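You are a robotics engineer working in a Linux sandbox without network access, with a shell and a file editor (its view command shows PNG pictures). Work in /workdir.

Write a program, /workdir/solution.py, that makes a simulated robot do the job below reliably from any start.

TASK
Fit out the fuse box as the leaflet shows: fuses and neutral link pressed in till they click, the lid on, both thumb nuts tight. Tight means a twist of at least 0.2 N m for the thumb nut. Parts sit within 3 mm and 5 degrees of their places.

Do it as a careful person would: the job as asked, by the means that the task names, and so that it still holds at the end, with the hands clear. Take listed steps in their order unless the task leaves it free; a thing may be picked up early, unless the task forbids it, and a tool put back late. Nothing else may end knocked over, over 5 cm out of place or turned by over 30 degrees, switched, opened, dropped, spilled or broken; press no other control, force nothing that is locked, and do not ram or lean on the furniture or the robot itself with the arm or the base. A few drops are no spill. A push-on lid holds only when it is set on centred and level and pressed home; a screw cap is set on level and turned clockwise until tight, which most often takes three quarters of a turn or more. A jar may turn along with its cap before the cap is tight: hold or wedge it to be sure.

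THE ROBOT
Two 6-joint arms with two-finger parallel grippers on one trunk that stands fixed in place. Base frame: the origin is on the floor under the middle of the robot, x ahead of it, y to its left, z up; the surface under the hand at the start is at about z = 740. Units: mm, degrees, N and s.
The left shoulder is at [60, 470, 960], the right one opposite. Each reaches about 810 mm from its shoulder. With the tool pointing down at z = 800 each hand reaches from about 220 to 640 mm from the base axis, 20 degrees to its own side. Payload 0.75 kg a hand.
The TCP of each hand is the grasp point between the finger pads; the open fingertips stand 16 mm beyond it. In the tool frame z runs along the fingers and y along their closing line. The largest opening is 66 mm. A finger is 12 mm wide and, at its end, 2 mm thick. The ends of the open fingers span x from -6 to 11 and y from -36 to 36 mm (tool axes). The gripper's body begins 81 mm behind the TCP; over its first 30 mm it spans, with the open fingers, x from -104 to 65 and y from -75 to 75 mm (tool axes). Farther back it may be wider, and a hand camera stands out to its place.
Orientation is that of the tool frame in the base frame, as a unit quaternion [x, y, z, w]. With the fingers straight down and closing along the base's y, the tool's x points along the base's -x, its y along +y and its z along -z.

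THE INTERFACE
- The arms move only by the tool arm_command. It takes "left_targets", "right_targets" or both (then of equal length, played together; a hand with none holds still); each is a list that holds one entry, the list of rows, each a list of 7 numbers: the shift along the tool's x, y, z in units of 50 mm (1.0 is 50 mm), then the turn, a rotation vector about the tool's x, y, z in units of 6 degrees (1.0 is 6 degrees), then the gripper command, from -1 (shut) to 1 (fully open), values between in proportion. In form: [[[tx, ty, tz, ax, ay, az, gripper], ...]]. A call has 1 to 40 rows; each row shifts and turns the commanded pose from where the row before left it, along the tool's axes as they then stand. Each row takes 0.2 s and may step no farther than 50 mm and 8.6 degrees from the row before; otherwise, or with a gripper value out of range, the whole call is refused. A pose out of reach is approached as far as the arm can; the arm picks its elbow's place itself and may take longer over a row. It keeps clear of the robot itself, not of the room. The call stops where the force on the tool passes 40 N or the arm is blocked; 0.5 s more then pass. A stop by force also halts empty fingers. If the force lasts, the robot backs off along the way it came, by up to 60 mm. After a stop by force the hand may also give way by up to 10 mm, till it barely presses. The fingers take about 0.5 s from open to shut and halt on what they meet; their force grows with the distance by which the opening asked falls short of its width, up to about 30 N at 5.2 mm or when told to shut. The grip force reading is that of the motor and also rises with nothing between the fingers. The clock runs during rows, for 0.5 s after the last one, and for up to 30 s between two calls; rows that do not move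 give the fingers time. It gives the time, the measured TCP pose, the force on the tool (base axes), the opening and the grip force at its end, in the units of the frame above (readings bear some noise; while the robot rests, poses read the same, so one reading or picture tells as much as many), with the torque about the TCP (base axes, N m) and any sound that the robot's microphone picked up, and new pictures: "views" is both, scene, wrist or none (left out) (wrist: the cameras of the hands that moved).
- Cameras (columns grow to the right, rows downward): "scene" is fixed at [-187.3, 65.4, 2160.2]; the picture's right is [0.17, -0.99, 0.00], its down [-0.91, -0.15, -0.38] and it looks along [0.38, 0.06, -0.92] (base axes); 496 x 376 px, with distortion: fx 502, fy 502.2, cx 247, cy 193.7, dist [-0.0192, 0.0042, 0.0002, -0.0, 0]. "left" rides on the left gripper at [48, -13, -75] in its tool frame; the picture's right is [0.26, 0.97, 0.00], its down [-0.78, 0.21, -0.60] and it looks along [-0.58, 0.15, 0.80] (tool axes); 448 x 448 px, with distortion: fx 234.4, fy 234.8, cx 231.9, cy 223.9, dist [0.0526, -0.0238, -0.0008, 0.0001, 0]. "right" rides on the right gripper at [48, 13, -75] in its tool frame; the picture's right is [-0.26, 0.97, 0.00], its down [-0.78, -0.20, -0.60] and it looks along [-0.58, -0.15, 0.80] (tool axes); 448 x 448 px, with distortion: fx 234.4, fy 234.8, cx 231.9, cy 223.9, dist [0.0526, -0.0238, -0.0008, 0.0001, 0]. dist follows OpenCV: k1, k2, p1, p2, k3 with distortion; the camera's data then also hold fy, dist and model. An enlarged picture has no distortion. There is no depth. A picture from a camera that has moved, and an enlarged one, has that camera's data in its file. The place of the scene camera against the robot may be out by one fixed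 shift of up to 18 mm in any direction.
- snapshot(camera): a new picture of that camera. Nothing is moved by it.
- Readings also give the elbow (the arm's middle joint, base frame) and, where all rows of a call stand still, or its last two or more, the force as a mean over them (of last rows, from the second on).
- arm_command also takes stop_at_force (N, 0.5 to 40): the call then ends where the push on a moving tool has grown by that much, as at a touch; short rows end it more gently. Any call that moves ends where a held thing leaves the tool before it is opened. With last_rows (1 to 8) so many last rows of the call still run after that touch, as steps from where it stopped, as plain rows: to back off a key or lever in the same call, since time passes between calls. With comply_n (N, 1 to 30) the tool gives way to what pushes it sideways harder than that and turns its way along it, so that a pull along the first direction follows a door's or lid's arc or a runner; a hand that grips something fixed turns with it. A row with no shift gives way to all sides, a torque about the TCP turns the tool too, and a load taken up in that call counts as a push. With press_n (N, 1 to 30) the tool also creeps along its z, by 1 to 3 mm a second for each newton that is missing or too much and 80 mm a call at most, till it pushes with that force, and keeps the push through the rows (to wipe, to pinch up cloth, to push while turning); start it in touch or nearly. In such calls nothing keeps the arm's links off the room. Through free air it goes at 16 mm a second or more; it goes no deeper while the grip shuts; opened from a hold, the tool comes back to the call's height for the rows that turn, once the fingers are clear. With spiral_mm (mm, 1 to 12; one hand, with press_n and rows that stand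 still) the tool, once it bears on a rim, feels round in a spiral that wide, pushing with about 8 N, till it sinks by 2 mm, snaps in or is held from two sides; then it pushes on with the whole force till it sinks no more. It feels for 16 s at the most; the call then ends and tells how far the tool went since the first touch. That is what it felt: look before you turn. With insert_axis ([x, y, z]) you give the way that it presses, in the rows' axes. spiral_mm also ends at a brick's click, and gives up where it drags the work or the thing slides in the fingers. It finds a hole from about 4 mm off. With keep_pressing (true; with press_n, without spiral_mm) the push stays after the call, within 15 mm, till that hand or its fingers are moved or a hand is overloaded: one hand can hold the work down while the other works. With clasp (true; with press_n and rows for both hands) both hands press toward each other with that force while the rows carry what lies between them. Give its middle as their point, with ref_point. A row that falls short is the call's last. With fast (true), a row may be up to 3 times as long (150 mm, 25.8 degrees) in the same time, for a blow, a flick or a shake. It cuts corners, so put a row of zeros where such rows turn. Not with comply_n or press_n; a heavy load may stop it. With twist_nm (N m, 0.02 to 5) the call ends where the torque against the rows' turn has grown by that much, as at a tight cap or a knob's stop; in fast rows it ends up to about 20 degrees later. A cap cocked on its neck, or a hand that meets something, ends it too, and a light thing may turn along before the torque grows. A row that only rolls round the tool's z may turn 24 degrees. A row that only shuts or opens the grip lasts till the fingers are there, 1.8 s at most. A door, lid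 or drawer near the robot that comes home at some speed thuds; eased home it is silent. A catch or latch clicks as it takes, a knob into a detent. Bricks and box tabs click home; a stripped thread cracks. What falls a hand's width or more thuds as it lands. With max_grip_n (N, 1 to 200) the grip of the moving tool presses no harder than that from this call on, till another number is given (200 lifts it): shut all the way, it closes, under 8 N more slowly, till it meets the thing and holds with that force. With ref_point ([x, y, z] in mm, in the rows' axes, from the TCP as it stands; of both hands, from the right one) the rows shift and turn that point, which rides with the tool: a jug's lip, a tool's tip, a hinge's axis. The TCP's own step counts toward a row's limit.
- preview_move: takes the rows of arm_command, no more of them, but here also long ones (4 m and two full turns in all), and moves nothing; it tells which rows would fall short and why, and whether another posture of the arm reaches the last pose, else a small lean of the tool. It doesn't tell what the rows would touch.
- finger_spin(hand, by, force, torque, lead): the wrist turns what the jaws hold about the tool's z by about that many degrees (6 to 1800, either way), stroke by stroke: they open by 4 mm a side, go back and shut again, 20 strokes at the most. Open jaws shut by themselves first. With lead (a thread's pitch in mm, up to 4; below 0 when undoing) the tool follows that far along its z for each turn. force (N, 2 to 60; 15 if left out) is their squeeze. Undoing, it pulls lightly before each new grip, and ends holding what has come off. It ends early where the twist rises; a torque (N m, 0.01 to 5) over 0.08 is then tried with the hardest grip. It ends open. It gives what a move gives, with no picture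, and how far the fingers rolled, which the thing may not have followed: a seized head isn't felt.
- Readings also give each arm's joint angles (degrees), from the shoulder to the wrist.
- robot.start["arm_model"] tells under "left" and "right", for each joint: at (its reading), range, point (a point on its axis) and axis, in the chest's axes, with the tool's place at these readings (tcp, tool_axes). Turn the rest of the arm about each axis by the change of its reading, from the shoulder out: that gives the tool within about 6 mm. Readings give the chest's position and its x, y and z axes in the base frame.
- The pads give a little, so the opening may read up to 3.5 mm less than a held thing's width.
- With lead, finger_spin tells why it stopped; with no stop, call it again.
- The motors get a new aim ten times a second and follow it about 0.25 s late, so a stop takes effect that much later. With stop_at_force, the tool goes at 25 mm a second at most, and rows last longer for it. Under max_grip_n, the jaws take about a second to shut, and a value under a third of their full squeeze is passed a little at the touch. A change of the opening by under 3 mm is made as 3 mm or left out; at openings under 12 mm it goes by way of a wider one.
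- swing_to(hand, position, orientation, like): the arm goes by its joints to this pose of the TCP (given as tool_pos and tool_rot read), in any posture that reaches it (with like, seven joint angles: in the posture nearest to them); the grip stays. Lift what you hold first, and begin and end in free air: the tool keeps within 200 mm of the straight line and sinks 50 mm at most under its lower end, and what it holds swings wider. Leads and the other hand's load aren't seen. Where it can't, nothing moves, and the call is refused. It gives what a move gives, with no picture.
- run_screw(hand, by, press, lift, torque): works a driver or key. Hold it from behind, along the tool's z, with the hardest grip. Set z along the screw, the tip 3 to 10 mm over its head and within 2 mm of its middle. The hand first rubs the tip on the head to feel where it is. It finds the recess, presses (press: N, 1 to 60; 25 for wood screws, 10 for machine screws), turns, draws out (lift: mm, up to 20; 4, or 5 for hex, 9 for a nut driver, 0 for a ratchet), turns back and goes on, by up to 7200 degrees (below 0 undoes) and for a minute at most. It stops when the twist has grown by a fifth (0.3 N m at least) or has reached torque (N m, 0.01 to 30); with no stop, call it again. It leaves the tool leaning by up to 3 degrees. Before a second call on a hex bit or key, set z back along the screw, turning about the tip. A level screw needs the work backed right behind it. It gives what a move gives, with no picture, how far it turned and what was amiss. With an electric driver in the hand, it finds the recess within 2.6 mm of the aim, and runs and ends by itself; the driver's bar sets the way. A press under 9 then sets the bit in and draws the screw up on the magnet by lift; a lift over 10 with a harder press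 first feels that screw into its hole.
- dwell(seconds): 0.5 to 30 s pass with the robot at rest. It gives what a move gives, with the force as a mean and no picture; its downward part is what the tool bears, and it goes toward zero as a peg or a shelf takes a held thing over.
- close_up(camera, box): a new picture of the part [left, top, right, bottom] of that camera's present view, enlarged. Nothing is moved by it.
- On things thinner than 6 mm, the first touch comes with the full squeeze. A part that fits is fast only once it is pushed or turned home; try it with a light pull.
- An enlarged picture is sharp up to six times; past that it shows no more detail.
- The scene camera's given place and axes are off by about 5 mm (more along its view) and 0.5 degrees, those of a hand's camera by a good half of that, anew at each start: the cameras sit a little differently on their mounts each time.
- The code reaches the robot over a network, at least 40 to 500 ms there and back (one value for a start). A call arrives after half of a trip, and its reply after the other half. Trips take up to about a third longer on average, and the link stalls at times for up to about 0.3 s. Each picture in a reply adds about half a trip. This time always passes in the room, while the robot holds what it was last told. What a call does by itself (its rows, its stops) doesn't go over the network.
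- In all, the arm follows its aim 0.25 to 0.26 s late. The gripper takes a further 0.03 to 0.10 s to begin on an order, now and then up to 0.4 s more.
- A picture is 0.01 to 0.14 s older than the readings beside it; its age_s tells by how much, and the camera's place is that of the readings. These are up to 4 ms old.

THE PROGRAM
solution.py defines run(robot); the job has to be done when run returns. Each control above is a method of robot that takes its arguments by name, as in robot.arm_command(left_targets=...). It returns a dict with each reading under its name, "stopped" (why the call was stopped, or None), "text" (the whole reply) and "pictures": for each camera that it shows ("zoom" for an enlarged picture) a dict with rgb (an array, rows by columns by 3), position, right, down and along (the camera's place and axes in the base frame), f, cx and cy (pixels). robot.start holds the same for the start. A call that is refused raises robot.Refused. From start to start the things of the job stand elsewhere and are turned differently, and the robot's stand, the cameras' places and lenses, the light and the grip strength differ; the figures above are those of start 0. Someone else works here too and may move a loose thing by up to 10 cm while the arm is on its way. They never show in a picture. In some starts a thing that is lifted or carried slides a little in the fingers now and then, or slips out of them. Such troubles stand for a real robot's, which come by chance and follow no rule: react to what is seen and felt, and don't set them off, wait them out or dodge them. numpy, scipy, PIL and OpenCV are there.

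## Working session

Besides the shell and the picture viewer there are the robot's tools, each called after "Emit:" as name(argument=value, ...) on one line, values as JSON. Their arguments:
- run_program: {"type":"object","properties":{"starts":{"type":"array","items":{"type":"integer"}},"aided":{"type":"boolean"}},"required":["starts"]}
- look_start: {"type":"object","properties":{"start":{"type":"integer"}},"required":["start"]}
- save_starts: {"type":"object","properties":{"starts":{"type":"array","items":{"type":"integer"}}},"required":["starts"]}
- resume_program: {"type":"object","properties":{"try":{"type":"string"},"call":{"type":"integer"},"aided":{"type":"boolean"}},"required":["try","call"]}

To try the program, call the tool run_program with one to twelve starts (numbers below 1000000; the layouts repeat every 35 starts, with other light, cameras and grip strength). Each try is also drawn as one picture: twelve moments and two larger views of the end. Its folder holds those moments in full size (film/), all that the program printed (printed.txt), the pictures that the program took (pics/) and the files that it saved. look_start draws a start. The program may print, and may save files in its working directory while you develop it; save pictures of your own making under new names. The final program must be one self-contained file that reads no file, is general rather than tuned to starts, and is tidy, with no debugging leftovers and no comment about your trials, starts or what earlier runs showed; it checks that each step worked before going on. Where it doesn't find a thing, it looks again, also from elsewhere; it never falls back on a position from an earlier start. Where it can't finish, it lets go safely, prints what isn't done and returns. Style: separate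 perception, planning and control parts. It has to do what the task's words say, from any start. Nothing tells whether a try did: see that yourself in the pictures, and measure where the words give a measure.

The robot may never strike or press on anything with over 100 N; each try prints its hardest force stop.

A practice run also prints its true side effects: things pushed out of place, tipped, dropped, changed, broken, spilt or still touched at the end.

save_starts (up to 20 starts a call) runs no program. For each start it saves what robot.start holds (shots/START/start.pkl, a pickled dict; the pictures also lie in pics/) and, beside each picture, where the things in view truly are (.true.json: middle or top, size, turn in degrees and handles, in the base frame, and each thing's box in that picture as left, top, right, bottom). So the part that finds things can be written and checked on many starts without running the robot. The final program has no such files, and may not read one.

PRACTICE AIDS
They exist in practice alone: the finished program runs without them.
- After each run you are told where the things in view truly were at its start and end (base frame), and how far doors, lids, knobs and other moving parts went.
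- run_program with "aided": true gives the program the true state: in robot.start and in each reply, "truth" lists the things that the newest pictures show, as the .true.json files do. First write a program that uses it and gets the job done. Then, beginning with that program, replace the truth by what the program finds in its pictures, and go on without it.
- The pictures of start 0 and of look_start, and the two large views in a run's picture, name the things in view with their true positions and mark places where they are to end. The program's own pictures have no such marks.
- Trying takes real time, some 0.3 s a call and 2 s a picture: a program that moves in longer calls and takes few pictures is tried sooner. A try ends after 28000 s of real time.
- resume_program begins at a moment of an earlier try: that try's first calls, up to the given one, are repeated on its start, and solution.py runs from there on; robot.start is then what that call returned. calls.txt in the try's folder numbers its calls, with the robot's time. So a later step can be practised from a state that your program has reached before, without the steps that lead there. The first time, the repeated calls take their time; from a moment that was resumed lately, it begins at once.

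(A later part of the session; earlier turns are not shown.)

```bash
cd /workdir; cat src/70_job.py
```

```text
# =====================================================================================
# The job: the leaflet's steps, each done, checked and, if need be, done again.
# =====================================================================================

ON_TABLE, IN_HAND, IN_SEAT = spread(9, 9, 0.2, 0.2, 0.2, 12), spread(3, 1, 4, 3, 11, 3), spread(2, 2, 6, 3, 3, 2)
PRESSES = (24.0, 30.0, 34.0)
TIGHT = 0.4


class Job:
    def __init__(self, robot):
        self.robot, self.world = robot, World()
        self.hands = {side: Hand(robot, side, self.world) for side in SIDES}
        self.planner = Planner(self.world, {side: hand.drive.kinematics for side, hand in self.hands.items()})
        self.done = []

    # ---- getting about

    def travel(self, hand, T, terrain):
        last = hand.tool.reading_for(T) + hand.tool.offsets
        if not np.isfinite(last).all():
            raise Trouble("out of reach")
        path = self.planner.path(hand.side, hand.drive.posture + hand.tool.offsets, last, hand.bulk(), terrain)
        hand.follow(path - hand.tool.offsets)

    def clear_above(self, hand, T, terrain):
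        """The pose, raised until the hand and its load have room all round."""
        poses = np.array([shift(z=rise) @ T for rise in range(0, 150, 5)])
        poses = poses[np.isfinite(hand.tool.reading_for(poses)[:, 2])]
        if not len(poses):
            raise Trouble("out of reach")
        return poses[np.argmax(np.minimum(terrain.level(poses, hand.bulk()), 4))]

    def park(self, hand):
        """Takes a hand out to its side, clear of the other arm and of the scene camera's view."""
        if not hand.parked:
            sign = 1 if hand.side == "left" else -1
            arm = hand.drive.kinematics
            q = arm.inverse(pose((220, 760 * sign, 1100), rot(60 * sign * EZ) @ DOWN))
            q[5] = np.clip(hand.drive.posture[5], -90, 90)
            self.travel(hand, arm.forward(q), self.planner.terrain([hand.load]))
            hand.parked = True

    def other(self, hand):
        return self.hands[SIDES[hand.side == "left"]]

    # ---- looking

    def fingers(self):
        return [hand.fingers() for hand in self.hands.values() if not hand.parked]

    def look(self, hand, thing, leeway):
        """Takes a picture and updates the box and a thing from it. Tells whether the thing was seen."""
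        view = hand.picture()
        self.world.observe(view, hand.camera, self.world.box, self.fingers())
        return self.world.observe(view, hand.camera, thing, self.fingers(), leeway)

    def examine(self, hand, thing):
        """Has a close look at a thing that is to be picked up. Tells whether it lies as was thought."""
        world, view, before = self.world, hand.picture(), thing.pose
        world.observe(view, hand.camera, world.box, self.fingers())
        fit = world.locate(view, hand.camera, thing, self.fingers(), ON_TABLE)
        if fit.support < SURE and thing.parent is None and world.recognise(view, hand.camera, thing, self.fingers(), fit):
            return False
        if fit.count < FEW_POINTS or fit.support < SEEN:
            raise Trouble(f"the {thing.kind.name} isn't where it was")
        world.update(view, hand.camera, thing, fit, ON_TABLE)
        for other in world.things:
            gap = np.linalg.norm((other.pose - thing.pose)[:2, 3]) - other.shape.radius - thing.shape.radius
            if other.known and other is not thing and other.kind.grips and other.seat is None and gap < 15:
                world.observe(view, hand.camera, other, self.fingers())
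        return np.linalg.norm(between(before, thing.pose)) < 14

    def overhead_view(self):
        """The table from above, joined from enlarged pictures of the scene camera."""
        whole = View(self.robot.snapshot(camera="scene")["pictures"]["scene"])
        points = np.array([(x, y, TABLE_Z) for x in range(200, 741, 20) for y in range(-470, 771, 20)])
        pixels = whole.project(apply(inv(whole.pose), points))
        pixels, size = pixels[whole.shows(pixels, 0)], whole.size * whole.f / 1500
        views = [whole]
        for left in np.arange(pixels[:, 0].min(), pixels[:, 0].max(), size[0] - 3):
            rows = pixels[(pixels[:, 0] >= left) & (pixels[:, 0] < left + size[0]), 1]
            for upper in np.arange(rows.min(), rows.max(), size[1] - 3):
                corner = np.minimum((left, upper), whole.size - size)
                reply = self.robot.close_up(camera="scene", box=np.r_[corner, corner + size].astype(int).tolist())
                views.append(View(reply["pictures"]["zoom"]))
        return top_view(views)

    def survey(self):
        """Checks from above that the loose things are where they were, and finds those that aren't."""
        world = self.world
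        for hand in self.hands.values():
            self.park(hand)
        top = self.overhead_view()
        if world.table is None:
            world.overhead.put(None, top.pose, spread(12, 0.5))
        top.pose = world.overhead.pose
        for thing in world.things:
            if thing.known and thing.parent is None and thing is not world.box:
                thing.known = world.observe(top, world.overhead, thing, leeway=ON_TABLE) is not False
        finder = world.discover(top, world.overhead)
        if world.table is None:
            corners = top.rays(cv2.convexHull(cv2.findNonZero(finder.table))[:, 0]) * top.f
            world.table = apply(top.pose, corners)[:, :2].astype(np.float32)

    def calibrate(self, hand, thing, looks):
        """Ties a hand, its camera and the scene camera together by looking at a thing from several sides."""
        self.park(self.other(hand))
        terrain, rolls = self.planner.terrain(), []
        for T in self.planner.viewpoints(hand.side, hand.mount, apply(thing.pose, thing.shape.centre), 270, terrain):
            roll = hand.tool.reading_for(T)[5]
            if len(rolls) < looks and all(abs(roll - other) > 70 for other in rolls):
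                rolls.append(roll)
                hand.open(FULL_GAP - 15 * len(rolls))
                self.travel(hand, T, terrain)
                view, fingers = hand.picture(), hand.fingers()
                fit = self.world.match(view, hand.camera, hand.tool, fingers[0], ())
                if fit.support > SEEN:
                    self.world.accept(view, hand.camera, hand.tool, fingers[0], fit)
                self.world.observe(view, hand.camera, thing, [hand.fingers()])
                for near in self.world.things:
                    if near.known and near is not thing and near.kind is not LEAFLET:
                        self.world.observe(view, hand.camera, near, [hand.fingers()])

    # ---- handling

    def take(self, hand, thing, grip):
        """Picks a thing up. Returns with an empty hand if it doesn't lie as the plan supposed."""
        self.park(self.other(hand))
        terrain = self.planner.terrain()
        hand.open(grip.to_take)
        self.travel(hand, self.clear_above(hand, shift(z=25) @ thing.pose @ grip.pose @ shift(z=-55), terrain), terrain)
        if not self.examine(hand, thing):
            return
        top = apply(thing.pose, thing.shape.points)[:, 2].max()
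        rise = top + 9 - apply(thing.pose @ grip.pose, TIP)[2]
        hand.line(shift(z=rise) @ thing.pose @ grip.pose, 12.0)
        if not self.examine(hand, thing):
            return self.withdraw(hand)
        hand.settle(shift(z=rise) @ thing.pose @ grip.pose, 2.0)
        if not hand.lower(thing.pose @ grip.pose):
            raise Trouble(f"something is in the way of the fingers at the {thing.kind.name}")
        hand.settle(thing.pose @ grip.pose, 1.3, 2)
        self.grasp(hand, thing, grip)
        self.withdraw(hand)

    def grasp(self, hand, thing, grip):
        """Shuts the fingers on a thing, which they centre and square up."""
        offset = between(inv(grip.pose), inv(hand.pose) @ thing.pose)
        if not -5 < hand.shut() - grip.width < 2.5 or hand.drive.gap < 0.3:
            raise Trouble(f"the fingers didn't close on the {thing.kind.name}")
        thing.put(hand.tool, nudge(inv(grip.pose), offset * (1, 0, 1, 0, 1, 0)), spread(1.0, 0.6, 1.0, 1.5, 2.0, 1.2))
        hand.carry(thing, grip)

    def check_load(self, hand):
        """Looks at how the thing sits in the fingers now."""
        thing = hand.load
        if not hand.holds():
            raise Trouble(f"the {thing.kind.name} has left the fingers")
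        pivot = lever(thing.local[:3, 3] - TIP + 6 * EZ)
        thing.doubt(pivot @ spread(0.3, 0.1, 0.3, 0.2, 0.6, 0.2) @ pivot.T)
        return self.look(hand, thing, pivot @ IN_HAND @ pivot.T)

    def release(self, hand, gap, parent):
        thing = hand.load
        thing.ride(parent)
        hand.carry(None)
        hand.open(gap)
        return thing

    def withdraw(self, hand):
        """Lifts the hand straight up until it has room."""
        hand.line(self.clear_above(hand, shift(z=20) @ hand.pose, self.planner.terrain([hand.load])), 8.0)

    def put_down(self, hand, target):
        """Sets the held thing down on the table."""
        thing = hand.load
        terrain = self.planner.terrain([thing])
        self.travel(hand, self.clear_above(hand, shift(z=30) @ target @ inv(thing.local), terrain), terrain)
        self.check_load(hand)
        T = target @ inv(thing.local)
        if not hand.lower(shift(z=6) @ T, 22.0):
            raise Trouble("the place on the table isn't free")
        hand.line(shift(z=-3.5) @ T, 2.5, 0)
        self.release(hand, hand.grip.to_take, None)
        thing.doubt(spread(1.5, 1.5, 3, 4, 4, 2))
        thing.rest()
        self.withdraw(hand)

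    def hand_over(self, giver, move):
        """Passes the held thing to the other hand."""
        thing, taker, grip = giver.load, self.other(giver), move.onward
        self.travel(giver, move.target @ inv(thing.local), self.planner.terrain([thing]))
        self.check_load(giver)
        giver.settle(move.target @ inv(thing.local), 3.0)
        taker.open(grip.to_take + 6)
        terrain = self.planner.terrain(more=[(GRIPPER.solids(giver.drive.gap), giver.pose)])
        self.travel(taker, thing.pose @ grip.pose @ shift(z=-75), terrain)
        for back in (28, 0):
            if not self.look(taker, thing, IN_HAND):
                raise Trouble(f"the {thing.kind.name} can't be seen in the other hand")
            taker.line(thing.pose @ grip.pose @ shift(z=-back), 9.0)
        taker.settle(thing.pose @ grip.pose, 1.2)
        self.grasp(taker, thing, grip)
        giver.carry(None)
        giver.open(20)
        giver.line(giver.pose @ shift(z=-70), 12.0)
        self.park(giver)

    def fit(self, hand, seat, target):
        """Brings the held thing into its seat."""
        thing, box = hand.load, self.world.box
        local = min((seat.pose @ twin for twin in thing.kind.twins),
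                    key=lambda T: np.linalg.norm(between(box.pose @ T, target)[3:]))

        def goal(offset=np.eye(4)):
            """The tool's pose for the thing to be at an offset from its seat, by what is known now."""
            return box.pose @ local @ offset @ inv(thing.local)

        def miss():
            return inv(box.pose @ local) @ thing.pose

        if thing.kind is NUT:
            local = local @ turn(z=2 * ROLL_LIMIT - hand.roll_room(goal()))
            self.screw_on(hand, seat, goal)
        else:
            clicks = hand.drive.clicks
            self.enter(hand, seat, goal, miss)
            self.press(hand, seat, goal, miss, clicks)
        self.release(hand, hand.grip.to_leave, box)
        thing.doubt(spread(0.7, 1.0))
        self.withdraw(hand)
        self.look(hand, thing, IN_SEAT)
        thing.seat = seat
        print(seat.name, np.round(between(np.eye(4), miss()), 1))

    def hover(self, hand, goal, offset):
        """Brings the held thing to an offset from its seat, just above the mouth, looking twice on the way."""
        terrain = self.planner.terrain([hand.load])
        self.travel(hand, self.clear_above(hand, shift(z=15) @ goal(offset), terrain), terrain)
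        self.check_load(hand)
        hand.settle(shift(z=max(hand.above(goal(offset)), 8)) @ goal(offset), 4.0)
        if not hand.lower(shift(z=1) @ goal(offset), 30.0):
            raise Trouble(f"something is in the way of the {hand.load.kind.name}")
        self.check_load(hand)
        hand.settle(goal(offset), 1.2)

    def enter(self, hand, seat, goal, miss):
        """Leads the held thing into the mouth of its seat, more boldly each time that it meets the rim."""
        thing = hand.load
        terrain, gaps = self.planner.terrain([thing]), np.zeros(5) + hand.drive.gap
        costs = {end: self.planner.tool_costs(hand.side, np.array([goal(T) for T in seat.way_in(end, 0)[::4]]),
                                              gaps, terrain, 0).sum() for end in SIGNS}
        ends = sorted(SIGNS, key=costs.get)
        for attempt in range(5):
            way = seat.way_in(ends[attempt % 2 if costs[ends[1]] < costs[ends[0]] + 25 else 0], 0.9 * attempt)
            self.hover(hand, goal, way[0])
            hand.trace([goal(T) for T in way[1:]], np.zeros((len(way) - 1, 3)))
            seen = self.check_load(hand)
            length = seat.half or thing.shape.high[0]
            if seen and apply(miss(), [(-length, 0, 0), (length, 0, 0)])[:, 2].max() < seat.entry - 3.5:
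                return
            hand.line(shift(z=seat.entry + 12 - miss()[2, 3]) @ hand.pose, push=0)
        raise Trouble(f"the {thing.kind.name} didn't enter")

    def press(self, hand, seat, goal, miss, clicks):
        """Slides the held thing down its seat and presses it home, harder if need be."""
        name = hand.load.kind.name
        for _ in range(2):
            if hand.above(goal()) > 4 or np.linalg.norm(between(hand.pose, goal())[:2]) > 1.2:
                hand.line(goal(shift(z=min(3, hand.above(goal())))), 3.0, 0)
        hand.line(goal(shift(z=-1)), 2.0, 4.0, 3)
        for force in PRESSES:
            hand.line(shift(z=-1) @ hand.pose, push=force, least=6)
            hand.ease()
            self.check_load(hand)
            error = between(np.eye(4), miss())
            print(seat.name, "held", force, np.round(error, 1), hand.drive.clicks - clicks)
            if hand.drive.clicks > clicks or (not seat.clicks and error[2] < 3 and np.abs(error[3:]).max() < 4):
                return
            hand.line(goal(shift(z=error[2] - 1)), push=4.0, least=3)
        raise Trouble(f"the {name} didn't go home")

    def screw_on(self, hand, seat, goal):
        """Sets the held nut on its stud and turns it down, stroke by stroke, until it is tight."""
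        nut, box = hand.load, self.world.box
        for attempt in range(4):
            self.hover(hand, goal, shift(z=seat.entry + 4))
            hand.line(goal(shift(z=seat.entry - 4)), 2.0, 2.0)
            hand.roll(hand.roll_room(), twist_nm=TIGHT / 2)
            low = hand.pose
            hand.line(low, push=-9.0, least=4)
            if hand.above(low) < 3.5:
                break
            hand.line(shift(z=12) @ hand.pose, push=0)
        else:
            raise Trouble("the thumb nut didn't catch on its thread")
        hand.line(low, push=0, least=3)
        grip = hand.grip.pose
        for stroke in range(30):
            self.release(hand, hand.grip.to_take, box)
            hand.roll(hand.roll_room() - 2 * ROLL_LIMIT)
            T = box.pose @ seat.pose @ shift(z=1.5) @ grip
            hand.settle(T @ turn(z=rotvec(T[:3, :3].T @ hand.pose[:3, :3])[2]), 1.5, 2)
            hand.shut()
            nut.ride(hand.tool)
            hand.carry(nut)
            if not hand.roll(hand.roll_room(), twist_nm=TIGHT / 2):
                for _ in range(12):
                    hand.roll(2.0, 1.0)
                return

    def recover(self):
        """Gets the hands free after a step went wrong, and takes stock."""
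        for hand in self.hands.values():
            if hand.parked:
                continue
            if hand.load and not hand.holds():
                hand.load.known = False
                hand.load.ride(None)
                hand.carry(None)
            if hand.load is None and hand.drive.jaws < -0.99:
                hand.open(max(hand.drive.gap + 7, 14))
            self.withdraw(hand)
        if not any(hand.load for hand in self.hands.values()):
            self.survey()

    # ---- the steps

    def choose(self, seat):
        """The thing that is easiest to bring to a seat, and the first move."""
        held = {hand.load: (hand.side, hand.grip) for hand in self.hands.values() if hand.load}
        options = [(self.planner.next_move(thing, seat, self.planner.terrain([thing]), held.get(thing)), thing)
                   for thing in held or self.world.all(seat.kind) if thing.known and thing.seat is None]
        options = [option for option in options if option[0]]
        if not options:
            raise Trouble(f"no way to bring a {seat.kind.name} to its seat")
        return min(options, key=lambda option: option[0].cost)

    def carry(self, seat, thing, move):
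        hand = self.hands[move.side]
        if hand.load is None:
            self.take(hand, thing, move.grip)
        if hand.load is None:
            return
        if move.final:
            self.fit(hand, seat, move.target)
        elif move.onward:
            self.hand_over(hand, move)
        else:
            self.put_down(hand, move.target)

    def fill(self, seat):
        """Brings a thing into a seat. Tells whether that worked."""
        setbacks, upset = 0, False
        while not any(thing.seat is seat for thing in self.world.things):
            try:
                if upset:
                    self.recover()
                upset = False
                move, thing = self.choose(seat)
                self.carry(seat, thing, move)
            except Trouble as trouble:
                print(f"{seat.name}: {trouble}")
                setbacks, upset = setbacks + 1, True
                if setbacks > 3:
                    return False
        return True

    def work(self):
        if self.world.table is None:
            self.survey()
            self.calibrate(self.hands["right"], self.world.rack, 2)
            self.calibrate(self.hands["left"], self.world.box, 3)
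        for seat in itertools.chain(*STEPS):
            if seat not in self.done:
                if not self.fill(seat):
                    return
                self.done.append(seat)


def run(robot):
    Job(robot).work()
```

```bash
cd /workdir; cat src/60_drive.py src/65_hand.py
```

```text
# =====================================================================================
# Control, first layer: one arm's motors. Postures here are the ones that the motors read.
# =====================================================================================

ROW_SHIFT, ROW_TURN, CALL_ROWS = 50.0, 6.0, 40
FULL_GAP = 66.0


def read_tool(reply, side):
    return pose(reply[side + "_tool_pos"], Rotation.from_quat(reply[side + "_tool_rot"]).as_matrix())


class Trouble(Exception):
    """A step didn't go as planned."""


class Drive:
    """Leads the joints through postures. A joint trails its command by an amount that depends on the way
    it turns; that lag is predicted, learnt from each free move and added to the command. The joints are
    springs, so a push is made by commanding them beyond where they are held."""

    DEGREES_PER_NM = np.array([0.67, 0.216, 0.25, 0.9, 0.6, 2.0])

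    def __init__(self, robot, side):
        self.robot, self.side = robot, side
        self.kinematics = Kinematics(robot.start, side)
        self.command, self.jaws, self.push, self.burden = None, 1.0, np.zeros(3), 0.0
        self.learnt = np.zeros((2, 6))
        self.clicks = 0
        self.take(robot.start)

    def take(self, reply):
        self.reply = reply
        self.tool = read_tool(reply, self.side)
        self.posture = self.kinematics.inverse(self.tool)
        if not np.isfinite(self.posture).all():
            self.posture = np.array(reply[self.side + "_joint angles"])[REAL_JOINTS]
        self.gap = reply[self.side + "_finger_gap"]
        self.torque = reply[self.side + "_torque"] @ self.tool[:3, 2]
        self.clicks += any(sound in str(reply.get("heard")) for sound in ("snap", "click"))
        return reply

    def lag(self, q, way, push=np.zeros(3)):
        """Command less posture for joints that turn backward (-1), turn forward (1) or rest (0)."""
        weight = self.kinematics.weight(q)
        middle = np.array([0, -0.2, 0, 0, 0, 0]) - weight * (0, 0.11, 0.125, 0.6, 0, 0)
        half = np.array([0.17, 0.16, 0, 0.18, 0.22, 0.2]) + np.abs(weight) * (0, 0.09, 0.13, 0, 0, 0)
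        give = self.DEGREES_PER_NM * ((push + self.burden * EZ) @ self.kinematics.jacobian(q)[:3]) / RAD / 1000
        return middle + give + self.learnt.mean(axis=0) + way * (half + (self.learnt[1] - self.learnt[0]) / 2)

    def anchor(self):
        """Makes the commanded pose known again, by asking for the pose that the hand has."""
        T = self.kinematics.forward(self.posture + self.lag(self.posture, 0))
        try:
            self.take(self.robot.swing_to(hand=self.side, position=T[:3, 3].tolist(),
                                          orientation=Rotation.from_matrix(T[:3, :3]).as_quat().tolist(),
                                          like=list(self.reply[self.side + "_joint angles"])))
        except self.robot.Refused:
            T = self.tool
        self.command, self.push = T, np.zeros(3)

    def send(self, commands, **options):
        """Plays commanded poses, a row each, or more where they are far apart."""
        rows, last = [], self.command
        for T in commands:
            start, step = last, between(last, T)
            count = int(max(np.linalg.norm(step[:3]) / 48, np.linalg.norm(step[3:]) / 8.3)) + 1
            for k in range(count):
                before, last = last, nudge(start, step * (k + 1) / count)
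                row = inv(before) @ last
                rows.append([*(row[:3, 3] / ROW_SHIFT).tolist(), *(rotvec(row[:3, :3]) / ROW_TURN).tolist(), self.jaws])
        self.command = None
        for first in range(0, len(rows), CALL_ROWS):
            reply = self.take(self.robot.arm_command(**{self.side + "_targets": [rows[first:first + CALL_ROWS]]}, **options))
            if reply["stopped"]:
                raise Trouble(reply["stopped"])
        self.command = last

    def follow(self, path, pushes=None):
        """Goes through the postures of a path and comes to rest at the last: in free air, or with a push
        for each of them. A push that is left from before dies away."""
        if self.command is None:
            self.anchor()
        path, free = np.asarray(path), pushes is None and not self.push.any()
        if pushes is None:
            pushes = np.linspace(self.push, np.zeros(3), len(path) + 1)[1:]
        steps = np.diff(np.vstack([self.posture, path]), axis=0)
        moved = np.abs(steps).sum(axis=0) > 0.02
        ways = np.sign(steps) * moved
        aims = [q + self.lag(q, way, force) for q, way, force in zip(path, ways, pushes)]
        aims += [aims[-1], path[-1] + self.lag(path[-1], 0, pushes[-1])]
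        self.push = pushes[-1]
        self.send(self.kinematics.forward(np.clip(aims, *(self.kinematics.range + (1, -1)).T)))
        missed = path[-1] - self.posture
        if free and np.abs(missed).max() > 2.2:
            self.command = None
            raise Trouble(f"the {self.side} arm was held up")
        if free and np.abs(missed).max() < 1.5:
            for edge, way in enumerate(SIGNS):
                self.learnt[edge] += np.clip(missed, -0.4, 0.4) * np.where(ways[-1] == way, 0.55, 0.25) * moved

    def roll(self, degrees, pace, **options):
        """Turns the last joint alone, by at most pace degrees a row. Tells whether it went all the way."""
        if self.command is None:
            self.anchor()
        count, last = int(abs(degrees) / pace) + 1, self.command @ turn(z=degrees)
        rows, self.command = [[0, 0, 0, 0, 0, degrees / count / ROW_TURN, self.jaws]] * count, None
        if not self.take(self.robot.arm_command(**{self.side + "_targets": [rows]}, **options))["stopped"]:
            self.command = last
        return self.command is not None

    def set_jaws(self, gap):
        """Opens or shuts the fingers with the arm at rest."""
        if self.command is None:
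            self.anchor()
        self.jaws = float(np.clip(2 * gap / FULL_GAP - 1, -1, 1))
        self.send([self.command] * 2)


# =====================================================================================
# Control, second layer: a hand that goes to true poses and looks at things.
# =====================================================================================

ROLL_LIMIT = 160.0


class Hand:
    def __init__(self, robot, side, world):
        self.robot, self.side, self.world = robot, side, world
        self.drive = Drive(robot, side)
        self.tool = Tool(world.belief, self.drive.kinematics, self.drive.posture)
        self.mount = inv(self.drive.tool) @ View(robot.start["pictures"][side]).pose
        self.camera = Frame(world.belief, self.mount, spread(2.5, 0.4), self.tool)
        self.load, self.grip, self.parked = None, None, False

    @property
    def pose(self):
        return self.tool.pose

    def bulk(self):
        """Points of the gripper and its load, in the tool's frame."""
        points = GRIPPER.points(self.drive.gap)
        return points if self.load is None else np.vstack([points, apply(self.load.local, self.load.kind.hull)])

    def carry(self, thing, grip=None):
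        self.load, self.grip = thing, grip or self.grip
        self.drive.burden = thing.kind.weight if thing else 0.0

    def follow(self, path, pushes=None):
        if not np.isfinite(path).all():
            raise Trouble("out of reach")
        self.parked = False
        try:
            self.drive.follow(path, pushes)
        finally:
            self.tool.read(self.drive.posture)

    def trace(self, poses, pushes=None):
        """Goes through poses, a row each. With pushes, which may be zero, it expects to be held back."""
        path = self.tool.reading_for(np.array(poses))
        if np.abs(np.diff(np.vstack([self.drive.posture, path]), axis=0)).max() > 25:
            raise Trouble("the wrist would flip")
        self.follow(path, pushes)

    def line(self, T, step=6.0, push=None, least=1):
        """Goes straight to a pose; a downward push grows on the way."""
        start = self.pose
        change = between(start, T)
        count = int(max(np.linalg.norm(change[:3]) / step, np.linalg.norm(change[3:]) / 4, least - 1)) + 1
        self.trace([nudge(start, change * (k + 1) / count) for k in range(count)],
                   None if push is None else np.linspace(self.drive.push, -push * EZ, count + 1)[1:])

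    def settle(self, T, within, tries=3):
        """Goes to a pose in free air, again and again until it is there."""
        for _ in range(tries):
            miss = between(self.pose, T)
            if np.linalg.norm(miss * (1, 1, 0.4, 0.5, 0.5, 0.5)) < within:
                break
            self.line(T)

    def above(self, T):
        return self.pose[2, 3] - T[2, 3]

    def lower(self, T, stride=18.0):
        """Goes down onto a pose in stages. Tells whether the way was free."""
        stages = max(1, int(round(self.above(T) / stride)))
        for left in np.linspace(self.above(T), 0, stages + 1)[1:]:
            self.line(shift(z=left) @ T, 5.0)
            if self.above(T) - left > 5:
                return False
        return True

    def ease(self):
        """Takes the push off and stays."""
        self.line(self.pose, push=0, least=3)

    def open(self, gap):
        if abs(self.drive.gap - gap) > 1.5 or self.drive.jaws < -0.99:
            self.drive.set_jaws(gap)
            self.tool.read(self.drive.posture)

    def shut(self):
        self.drive.set_jaws(0)
        self.tool.read(self.drive.posture)
        return self.drive.gap

    def holds(self):
        return self.drive.gap > max(self.grip.width - 6, 0.3)

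    def roll(self, degrees, pace=23.0, **options):
        whole = self.drive.roll(degrees, pace, **options)
        self.tool.read(self.drive.posture)
        return whole

    def roll_room(self, T=None):
        """How far the hand can roll clockwise from a pose, or from where it is."""
        posture = self.drive.posture if T is None else self.tool.reading_for(T)
        return ROLL_LIMIT - self.drive.kinematics.sense * posture[5]

    def picture(self):
        view = View(self.robot.snapshot(camera=self.side)["pictures"][self.side])
        posture = self.drive.kinematics.inverse(view.pose @ inv(self.mount))
        if np.abs(posture - self.drive.posture).max() < 2:
            self.drive.posture = posture
            self.tool.read(posture)
        view.pose = self.camera.pose
        view.hidden = silhouette(view, [(finger_shape(self.drive.gap), inv(self.camera.local))], 8)
        return view

    def fingers(self):
        return finger_shape(self.drive.gap), self.pose
```

```bash
cd /workdir; cat src/10_geometry.py src/20_shapes.py src/25_kinds.py
```

```text
import itertools

import cv2
import numpy as np
from scipy.linalg import block_diag
from scipy.optimize import linear_sum_assignment
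from scipy.spatial import ConvexHull
from scipy.spatial.transform import Rotation


# =====================================================================================
# Geometry. Lengths in mm, angles in degrees; a pose is a 4 x 4 matrix.
# =====================================================================================

RAD = np.pi / 180
EX, EY, EZ = np.eye(3)
TABLE_Z = 740.0


def unit(v):
    v = np.asarray(v, float)
    return v / np.maximum(np.linalg.norm(v, axis=-1, keepdims=True), 1e-12)


def rot(vector):
    """Rotation matrix of a rotation vector."""
    return cv2.Rodrigues(np.asarray(vector, float) * RAD)[0]


def rotvec(matrix):
    return Rotation.from_matrix(matrix).as_rotvec(degrees=True)


def pose(place=(0, 0, 0), axes=None):
    T = np.eye(4)
    T[:3, 3] = place
    if axes is not None:
        T[:3, :3] = axes
    return T


def turn(x=0.0, y=0.0, z=0.0):
    return pose(axes=rot((x, y, z)))


def shift(x=0.0, y=0.0, z=0.0):
    return pose((x, y, z))


def inv(T):
    return pose(-T[:3, :3].T @ T[:3, 3], T[:3, :3].T)


def apply(T, points):
    return np.asarray(points, float) @ T[:3, :3].T + T[:3, 3]


def nudge(T, d):
    """T shifted by d[:3] and turned by d[3:] about its own origin, both in the outer axes."""
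    moved = np.array(T, float)
    moved[..., :3, :3] = rot(d[3:]) @ moved[..., :3, :3]
    moved[..., :3, 3] += d[:3]
    return moved


def between(A, B):
    """The nudge that takes pose A to pose B."""
    return np.r_[B[:3, 3] - A[:3, 3], rotvec(B[:3, :3] @ A[:3, :3].T)]


def skew(v):
    return np.array([[0, -v[2], v[1]], [v[2], 0, -v[0]], [-v[1], v[0], 0]])


def reframe(R):
    """Maps a nudge into other axes."""
    return np.kron(np.eye(2), R)


def lever(arm):
    """Maps a nudge of a body to the nudge of a point that rides on it at the end of arm."""
    M = np.eye(6)
    M[:3, 3:] = -skew(arm) * RAD
    return M


def spread(*sigmas):
    """Covariance of a nudge from six standard deviations, or from one for shifts and one for turns."""
    return np.diag(np.square(np.repeat(sigmas, 6 // len(sigmas))).astype(float))


def angle(u, v):
    return np.degrees(np.arccos(np.clip(unit(u) @ unit(v), -1, 1)))


def heading(T):
    return np.degrees(np.arctan2(T[1, 0], T[0, 0]))


class Solid:
    """A convex body of one colour. Its edges are rows of (start, end, normal, other normal)."""

    def __init__(self, points, colour, weight=1.0):
        points = np.asarray(points, float)
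        hull = ConvexHull(points)
        self.colour, self.weight, self.clear = np.array(colour, float), weight, False
        self.points = points[hull.vertices]
        planes = hull.equations
        same = np.abs(planes[:, None] - planes[None]).max(axis=2) < 1e-4
        self.planes = planes[np.unique(same.argmax(axis=1))]
        self.edges = np.array([
            [*points[np.intersect1d(hull.simplices[a], hull.simplices[b])], planes[a, :3], planes[b, :3]]
            for a, near in enumerate(hull.neighbors) for b in near if a < b and not same[a, b]])

    def distance(self, points):
        """At least how far points lie outside; below zero inside."""
        return (points @ self.planes[:, :3].T + self.planes[:, 3]).max(axis=-1)

    def skin(self, pitch):
        """The corners, and points about a pitch apart all over the surface."""
        points = [self.points]
        for a, b, c in self.points[ConvexHull(self.points).simplices]:
            count = int(3 * max(map(np.linalg.norm, (b - a, c - a, c - b))) / pitch) + 1
            u, v = np.array([(i, j) for i in range(count + 1) for j in range(count + 1 - i)]).T[..., None] / count
            points.append(a + u * (b - a) + v * (c - a))
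        points = np.vstack(points)
        first = np.unique(np.round(points / pitch), axis=0, return_index=True)[1]
        return points[np.union1d(first, np.arange(len(self.points)))]


def block(x, y, z, colour, weight=1.0):
    """A cuboid; each extent is a pair of bounds or a half width."""
    bounds = [(-v, v) if np.isscalar(v) else v for v in (x, y, z)]
    return Solid(list(itertools.product(*bounds)), colour, weight)


def prism(outline, z, colour, weight=1.0):
    return Solid([(x, y, h) for x, y in outline for h in z], colour, weight)


def ring(x, y, radius, sides=20, phase=0.0):
    a = np.arange(sides) * 2 * np.pi / sides + phase * RAD
    return np.c_[x + radius * np.cos(a), y + radius * np.sin(a)]


def lathe(x, y, profile, colour, weight=1.0, sides=20):
    """An upright round body from (height, radius) pairs."""
    return Solid([(*p, z) for z, radius in profile for p in ring(x, y, radius, sides)], colour, weight)


class Shape:
    """A rigid set of solids, with points sampled along their edges."""

    def __init__(self, solids, pitch=2.0):
        self.solids = solids
        self.points = np.vstack([s.points for s in solids])
        self.low, self.high = self.points.min(axis=0), self.points.max(axis=0)
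        self.centre = (self.low + self.high) / 2
        self.radius = np.linalg.norm(self.high - self.low) / 2
        rows = []
        for solid in solids:
            for start, end, first, second in solid.edges if solid.weight else ():
                count = max(1, int(np.linalg.norm(end - start) / pitch))
                rows += [np.r_[start + (end - start) * (k + 0.5) / count, unit(end - start), first, second,
                               solid.weight, k == 0] for k in range(count)]
        rows = np.reshape(rows, (-1, 14))
        self.sample, self.tangent, self.first, self.second = np.split(rows[:, :12], 4, axis=1)
        self.weight, self.edge = rows[:, 12], np.cumsum(rows[:, 13]).astype(int)


# =====================================================================================
# What the things look like. In the box's frame x points to the wall with the two narrow
# notches, y toward L1 and z up from the table. A part's origin is under its middle.
# =====================================================================================

GREY, FLOOR, CERAMIC = (140, 141, 136), (125, 122, 114), (200, 197, 186)
BRASS, COPPER, STEEL = (215, 185, 80), (185, 110, 55), (190, 190, 190)
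WHITE, METAL, BLUE, BLACK = (205, 203, 195), (155, 155, 155), (40, 85, 175), (38, 38, 40)
RED, YELLOW, GREEN, ORANGE = (165, 30, 32), (195, 175, 35), (45, 150, 60), (190, 105, 20)
WOOD, SMOKE, FINGER = (110, 75, 35), (150, 162, 168), (45, 45, 47)

SIGNS = (-1, 1)
WAYS = (72.0, 24.0, -24.0, -72.0)
GUIDES = (48.0, 0.0, -48.0)
POSTS = ((80.0, 90.0), (-80.0, -90.0))
WALL_TOP, LID_HEIGHT, STUD_TOP = 35.8, 52.0, 97.3
RACK_SLOTS = (45.0, 0.0, -45.0)


def span(sign, low, high):
    return sorted((sign * low, sign * high))


def bar(x, section, colour, weight=1.0):
    """A body along x from its cross-section, given as (y, z) pairs."""
    return Solid([(end, y, z) for end in x for y, z in section], colour, weight)


def box_shape():
    solids = [block(91.1, 102.1, (0, 6), FLOOR, 0)]
    for s in SIGNS:
        solids += [block(95, span(s, 102.1, 106), (0, WALL_TOP), GREY),
                   block(span(s, 91.1, 95), 102.1, (0, 10), GREY),
                   block((-95, -91.1), span(s, 22.6, 102.1), (10, WALL_TOP), GREY)]
        solids += [block((x - 10.7, x + 10.7), span(s, 106, 123.3), (0, 4.5), GREY, 0.4) for x in (-60, 60)]
    solids += [block((91.1, 95), y, (10, WALL_TOP), GREY) for y in ((-102.1, -48.7), (-19.3, 15.3), (44.7, 102.1))]
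    for y in WAYS:
        solids.append(block(41.8, (y - 14.8, y + 14.8), (6, 15.2), CERAMIC))
        for s in SIGNS:
            solids += [block(span(s, 49.2, 66.8), (y - 7.8, y + 7.8), (6, 29.7), BRASS),
                       prism(ring(s * 58, y, 4.3, 6, 30), (29.7, 29.9), (115, 100, 85)),
                       block(span(s, 38.9, 49.2), (y - 5.8, y + 5.8), (15.2, 18.5), COPPER)]
            jaw = ((3.4, 15.2), (6.4, 15.2), (6.4, 42.6), (5.5, 42.6), (3.4, 38.9))
            solids += [bar(span(s, 29.65, 38.9), [(y + t * a, z) for a, z in jaw], COPPER) for t in SIGNS]
    for y, s in itertools.product(GUIDES, SIGNS):
        cheek = ((1.9, 6), (4.95, 6), (4.95, 27.9), (1.9, 24.2))
        solids += [bar(span(s, 35.1, 44.55), [(y + t * a, z) for a, z in cheek], GREY, 0.5) for t in SIGNS]
        solids.append(block(span(s, 44.55, 46.8), (y - 4.95, y + 4.95), (6, 27.9), GREY, 0.5))
        if y:
            solids += [lathe(s * 58, y, ((6, 5.5), (29.9, 5.5)), (150, 151, 147), 0.4),
                       lathe(s * 58, y, ((29.9, 3.05), (40.9, 3.05), (43.1, 1.75)), (165, 166, 162), 0.4, 14)]
    for x, y in POSTS:
        solids += [lathe(x, y, ((6, 6.6), (84.7, 6.6)), (150, 151, 147)),
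                   lathe(x, y, ((84.7, 2.7), (94.5, 2.7), (STUD_TOP, 2.0)), STEEL, 0.6, 14)]
    return Shape(solids, 2.5)


def blades(start):
    section = [(t * y, z) for t in SIGNS for y, z in ((3, 23.9), (3, 11), (2, 8.9))]
    return [bar(span(s, start, 39), section, WHITE) for s in SIGNS]


def fuse_shape():
    solids = [block(23.4, 14.1, (0.2, 39.8), WHITE), *blades(27.9)]
    for s in SIGNS:
        solids += [block(span(s, 23.4, 27.9), 14.5, (0, 39.8), METAL),
                   block(span(s, 24.7, 26.5), 7, (39.8, 47.8), METAL, 0.6)]
    return Shape(solids, 1.2)


def link_shape():
    return Shape([block(27.2, 10.8, (0.3, 25.7), BLUE), block(21.8, 6.8, (25.7, 47.7), BLUE), *blades(27.2)], 1.2)


def grommet_shape(half):
    flange = ((8.8, 0), (8.8, 25.5), (3.55, 25.5), (2.45, 23), (2.45, 2.5), (3.55, 0))
    solids = [bar((-half, half), [(s * y, z) for y, z in flange], BLACK) for s in SIGNS]
    return Shape([*solids, block(half - 5, 2.4, (0, 25.5), BLACK)], 1.0)


def cover_shape(colour):
    holes = [lathe(x, 0, ((7, 3.5), (7.1, 3.5)), (50, 50, 35), 1.0, 14) for x in (-48, 48)]
    return Shape([block(82, 10, (0, 7), colour), block(21.7, 5.7, (7, 23.8), colour, 0.6), *holes], 1.2)


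def nut_shape():
    return Shape([lathe(0, 0, ((7.7, 13.5), (20, 13.5)), RED, 1.0, 28), lathe(0, 0, ((0, 7), (7.7, 7)), RED, 0.3),
                  lathe(0, 0, ((20, 3.1), (20.1, 3.1)), (45, 15, 15), 1.0, 14)], 1.2)


def lid_shape():
    top = LID_HEIGHT
    solids = [block(94.9, 105.9, (0, top), SMOKE, 0.5), block(7.1, 34.9, (top, 76), WHITE)]
    solids[0].clear = True
    for radius, lift, colour in ((24.2, 0.1, (65, 65, 60)), (19.0, 0.2, (215, 195, 45))):
        corners = [(radius, 0), (-radius / 2, 0.81 * radius), (-radius / 2, -0.81 * radius)]
        solids.append(prism(np.array(corners) - (50.8, 0), (top, top + lift), colour, 2.0))
    for x, y in POSTS:
        solids += [lathe(x, y, ((top, 7.5), (top + 0.1, 7.5)), (200, 202, 200), 1.5),
                   lathe(x, y, ((top, 4.5), (top + 0.2, 4.5)), (120, 130, 140), 2.0, 16)]
    return Shape(solids, 1.6)


def rack_shape():
    rails = [block(33.7, span(s, 2, 8.9) + np.array(y), (6, 21.8), (100, 65, 28)) for y in RACK_SLOTS for s in SIGNS]
    return Shape([block(33.7, 61.8, (0, 6), WOOD), *rails], 2.0)


def finger_shape(gap):
    """Both fingers in the tool's frame. Only their fronts are true enough to be fitted."""
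    sections = ((16, -0.45, 9.5, -0.4, 0.5), (-25, -14.8, 17.7, 3.4, 18.5), (-38, -20, 21, 4.5, 24),
                (-52, -25, 30, 6, 26), (-66, -25, 28, 7, 25))
    solids = [Solid([(x, s * (gap / 2 + y), z) for z, x0, x1, y0, y1 in part for x in (x0, x1) for y in (y0, y1)],
                    FINGER, weight)
              for s in SIGNS for part, weight in ((sections[:2], 1), (sections[1:3], 0), (sections[2:], 0))]
    shape = Shape(solids, 1.0)
    shape.weight = np.where(shape.sample[:, 2] > -23, shape.weight, 1e-6)
    return shape


def leaflet_shape():
    return Shape([Solid([(x + t, y, z) for x, z in ((0, 0), (134, 265)) for t in (0, 3) for y in (-210, 210)], WHITE)], 4.0)


# =====================================================================================
# The kinds of things: how they lie, how they are found and held, and where they belong.
# =====================================================================================

TIP = np.array([3.5, 0.0, 16.0])


class Grip:
    """The tool's pose in a thing's frame and the width between the fingers. Only a grip that fits may
    be used to put the thing into the box."""

    def __init__(self, T, width, cost, fits):
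        self.pose, self.width, self.cost, self.fits = T, width, cost, fits
        self.to_take, self.to_leave = min(width + 14, 66), min(max(width + 7, 14), 66)


def pinch(axis, width, tips, leans, way_in=-EZ, cost=0.0, fits=True, tip=TIP):
    """Grips that close along an axis with the fingertips at given points, leaning about that axis."""
    grips = []
    for point, lean, sign in itertools.product(tips, leans, SIGNS):
        z = rot(lean * axis) @ way_in
        R = np.c_[np.cross(sign * axis, z), sign * axis, z]
        grips.append(Grip(pose(point - R @ tip, R), width, cost, fits))
    return grips


class Kind:
    """mark is a patch to look for: its colour's name, its middle, its radius and how far off it may seem.
    rests are turns that leave the thing lying on a table, each with the headings to be told apart.
    twins are the headings at which it is the same again. Its weight is in N."""

    def __init__(self, name, shape, mark, rests, grips=(), twins=(0, 180), weight=0.0):
        self.name, self.shape, self.grips, self.weight = name, shape, grips, weight
        self.colour, self.mark, self.mark_radius, self.slack = mark
        self.twins = [turn(z=a) for a in twins]
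        self.hull = Solid(shape.points, GREY).skin(shape.radius / 6)
        self.rests = [(self.grounded(T), headings) for T, headings in rests]

    def grounded(self, T):
        """The pose raised or lowered till the thing just touches the plane z = 0."""
        return shift(z=-apply(T, self.shape.points)[:, 2].min()) @ T

    def settled(self, T):
        """The pose on the table that a thing falls into from T."""
        ups = [(rest @ twin)[2, :3] for rest, _ in self.rests for twin in self.twins]
        up = T[:3, :3] @ max(ups, key=lambda up: up @ T[2, :3])
        return shift(z=TABLE_Z) @ self.grounded(nudge(T, np.r_[0, 0, 0, unit(np.cross(up, EZ)) * angle(up, EZ)]))


UPRIGHT, ON_SIDE = turn(), turn(x=90)
HALF_ROUND, ALL_ROUND, FACING = range(0, 180, 12), range(0, 360, 12), range(-30, 31, 5)
LEANS = (-50, -40, -30, -20, -10, 0, 10, 20, 30, 40, 50)


def sideways(width, height):
    """Grips from foot to top on a thing that lies on its side."""
    return [grip for s in SIGNS for grip in pinch(EZ, width, [(0, 0, height)], LEANS, s * EY, 1.0, False)]


def endways(width, y, z, leans, cost):
    """Grips on the two ends of a thing, beside its blades. At a lean of 90 they come straight at its side."""
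    return [grip for s in SIGNS for grip in pinch(-s * EX, width, [(0, s * y, z)], leans, cost=cost, fits=False)]


def grommet_kind(name, half):
    return Kind(name, grommet_shape(half), ("black", (0, 0, 13), 12, 12), [(UPRIGHT, HALF_ROUND)],
                pinch(EY, 17.9, [(0, 0, 13)], LEANS) + pinch(EY, 17.9, [(0, 0, 18)], LEANS, cost=1.5)
                + pinch(EX, 2 * half, [(0, 0, 12)], LEANS[1::2], cost=3.0, fits=False))


def cover_kind(name, colour):
    return Kind(name + " cover", cover_shape(colour), (name, (0, 0, 12), 35, 24), [(UPRIGHT, range(0, 180, 5))],
                pinch(EX, 43.4, [(0, 0, 12)], LEANS) + pinch(EY, 11.4, [(0, 0, 12)], LEANS)
                + pinch(EY, 11.4, [(-14, 0, 12), (14, 0, 12)], LEANS, cost=2.0))


BOX = Kind("fuse box", box_shape(), ("brown", (0, 0, 30), 55, 40), [(UPRIGHT, FACING)])
LEAFLET = Kind("leaflet", leaflet_shape(), ("pale", (40, 0, 80), 70, 130), [(UPRIGHT, FACING)])
RACK = Kind("rack", rack_shape(), ("brown", (0, 0, 25), 35, 25), [(UPRIGHT, FACING)])
WIDE_GROMMET, NARROW_GROMMET = grommet_kind("wide grommet", 27), grommet_kind("narrow grommet", 19)
FUSE = Kind("fuse", fuse_shape(), ("pale", (0, 0, 20), 16, 12), [(UPRIGHT, HALF_ROUND), (ON_SIDE, ALL_ROUND)],
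            pinch(EY, 28.2, [(0, 0, 23)], LEANS) + pinch(EY, 28.2, [(0, 0, 28)], LEANS, cost=1.0) + sideways(39.6, 20)
            + endways(55.8, 5.5, 28.5, (40, 45, 50), 0.0) + endways(55.8, 8, 24, [70], 3.0)
            + endways(55.8, 8, 13, [110], 3.0) + endways(55.8, 7, 8, (120, 130, 140), 3.0))
LINK = Kind("neutral link", link_shape(), ("blue", (0, 0, 22), 16, 9), [(UPRIGHT, HALF_ROUND), (ON_SIDE, ALL_ROUND)],
            pinch(EY, 13.6, [(0, 0, 31)], LEANS) + pinch(EX, 43.6, [(0, 0, 35)], (*LEANS, -45, 45), cost=0.5)
            + sideways(47.4, 24) + endways(43.6, 0, 36, (60, 75, 90), 1.0) + endways(54.4, 6, 6.5, (120, 130, 140), 4.0))
PARTITION = Kind("partition", Shape([block(44, 1.5, (0, 66), ORANGE)], 1.2), ("brown", (0, 0, 33), 25, 12),
                 [(ON_SIDE, HALF_ROUND)], pinch(EY, 3, [(0, 0, 53)], LEANS)
                 + pinch(EY, 3, [(-15, 0, 53), (15, 0, 53)], LEANS, cost=1.0)
                 + pinch(EY, 3, [(-28, 0, 51), (28, 0, 51)], (*LEANS, -60, 60), cost=2.0, fits=False))
GREEN_COVER, YELLOW_COVER = cover_kind("green", GREEN), cover_kind("yellow", YELLOW)
LID = Kind("lid", lid_shape(), ("yellow", (-51, 0, LID_HEIGHT), 8, 4), [(UPRIGHT, range(0, 360, 5))],
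           pinch(EX, 15, [(0, 0, 60)], LEANS[1:-1]), twins=[0], weight=3.0)
NUT = Kind("thumb nut", nut_shape(), ("red", (0, 0, 14), 9, 4), [(UPRIGHT, [0])],
           [grip for axis in (rot(a * EZ) @ EY for a in range(0, 180, 30))
            for grip in pinch(axis, 27, [(0, 0, 5)], [0], tip=TIP * EZ)
            + pinch(axis, 27, [(0, 0, 10)], (-45, -30, -15, 15, 30, 45), cost=1.0, fits=False)], range(0, 360, 30))


class Seat:
    """A place in the box for one thing. entry is how high above it the thing first has to fit. half is half
    the length of what goes in, where that fits closely from end to end."""

    DIP = 8.0

    def __init__(self, name, kind, T, entry, half=0.0, clicks=False):
        self.name, self.kind, self.pose, self.entry, self.half, self.clicks = name, kind, T, entry, half, clicks

    def way_in(self, end, sway):
        """Poses, from the seat's, that lead the thing into the mouth. A close fit goes in by the corner at one
        end, which is then drawn up against its side of the mouth. A loose one sways on its way down."""
        if not self.half:
            phases, heights = np.linspace(0, 4 * np.pi, 17), np.linspace(5, -9, 17)
            return [shift(end * sway * np.sin(phase), 0.5 * sway * np.sin(phase / 2), self.entry + height)
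                    for phase, height in zip(phases, heights)][::1 if sway else 4]
        slant, beyond = np.degrees(np.arcsin(self.DIP / 2 / self.half)), 2 + 0.5 * sway
        keys = ((0, -3, 5, 1), (4, -3, 1.5 - self.DIP, 1), (8, beyond, 1 - self.DIP, 1), (10, beyond, 1 - self.DIP, 1),
                (14, beyond, -3 - self.DIP, 0.5), (18, 0, -7 - self.DIP, 0))
        rows, *columns = np.transpose(keys)
        return [shift(end * (self.half + x), 0, self.entry + z) @ turn(y=end * slant * share) @ shift(-end * self.half)
                for x, z, share in np.transpose([np.interp(np.arange(19), rows, column) for column in columns])]


ACROSS = turn(z=90)
STEPS = (
    [Seat("far left grommet", NARROW_GROMMET, shift(93.05, 30, 10) @ ACROSS, 26, half=14),
     Seat("far right grommet", NARROW_GROMMET, shift(93.05, -34, 10) @ ACROSS, 26, half=14),
     Seat("near grommet", WIDE_GROMMET, shift(-93.05, 0, 10) @ ACROSS, 26, half=22)],
    [*(Seat(f"fuse L{k + 1}", FUSE, shift(0, y, 15.2), 27.5, clicks=True) for k, y in enumerate(WAYS[:3])),
     Seat("neutral link", LINK, shift(0, WAYS[3], 15.2), 27.5, clicks=True)],
    [Seat(f"partition {k + 1}", PARTITION, shift(0, y, 6), 22, half=44) for k, y in enumerate(GUIDES)],
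    [Seat("green cover", GREEN_COVER, shift(58, 0, 29.9) @ ACROSS, 13.2),
     Seat("yellow cover", YELLOW_COVER, shift(-58, 0, 29.9) @ ACROSS, 13.2)],
    [Seat("lid", LID, shift(z=WALL_TOP), 12.5)],
    [Seat(name + " thumb nut", NUT, shift(x, y, WALL_TOP + LID_HEIGHT), STUD_TOP - WALL_TOP - LID_HEIGHT)
     for name, (x, y) in zip(("far", "near"), POSTS)],
)
```

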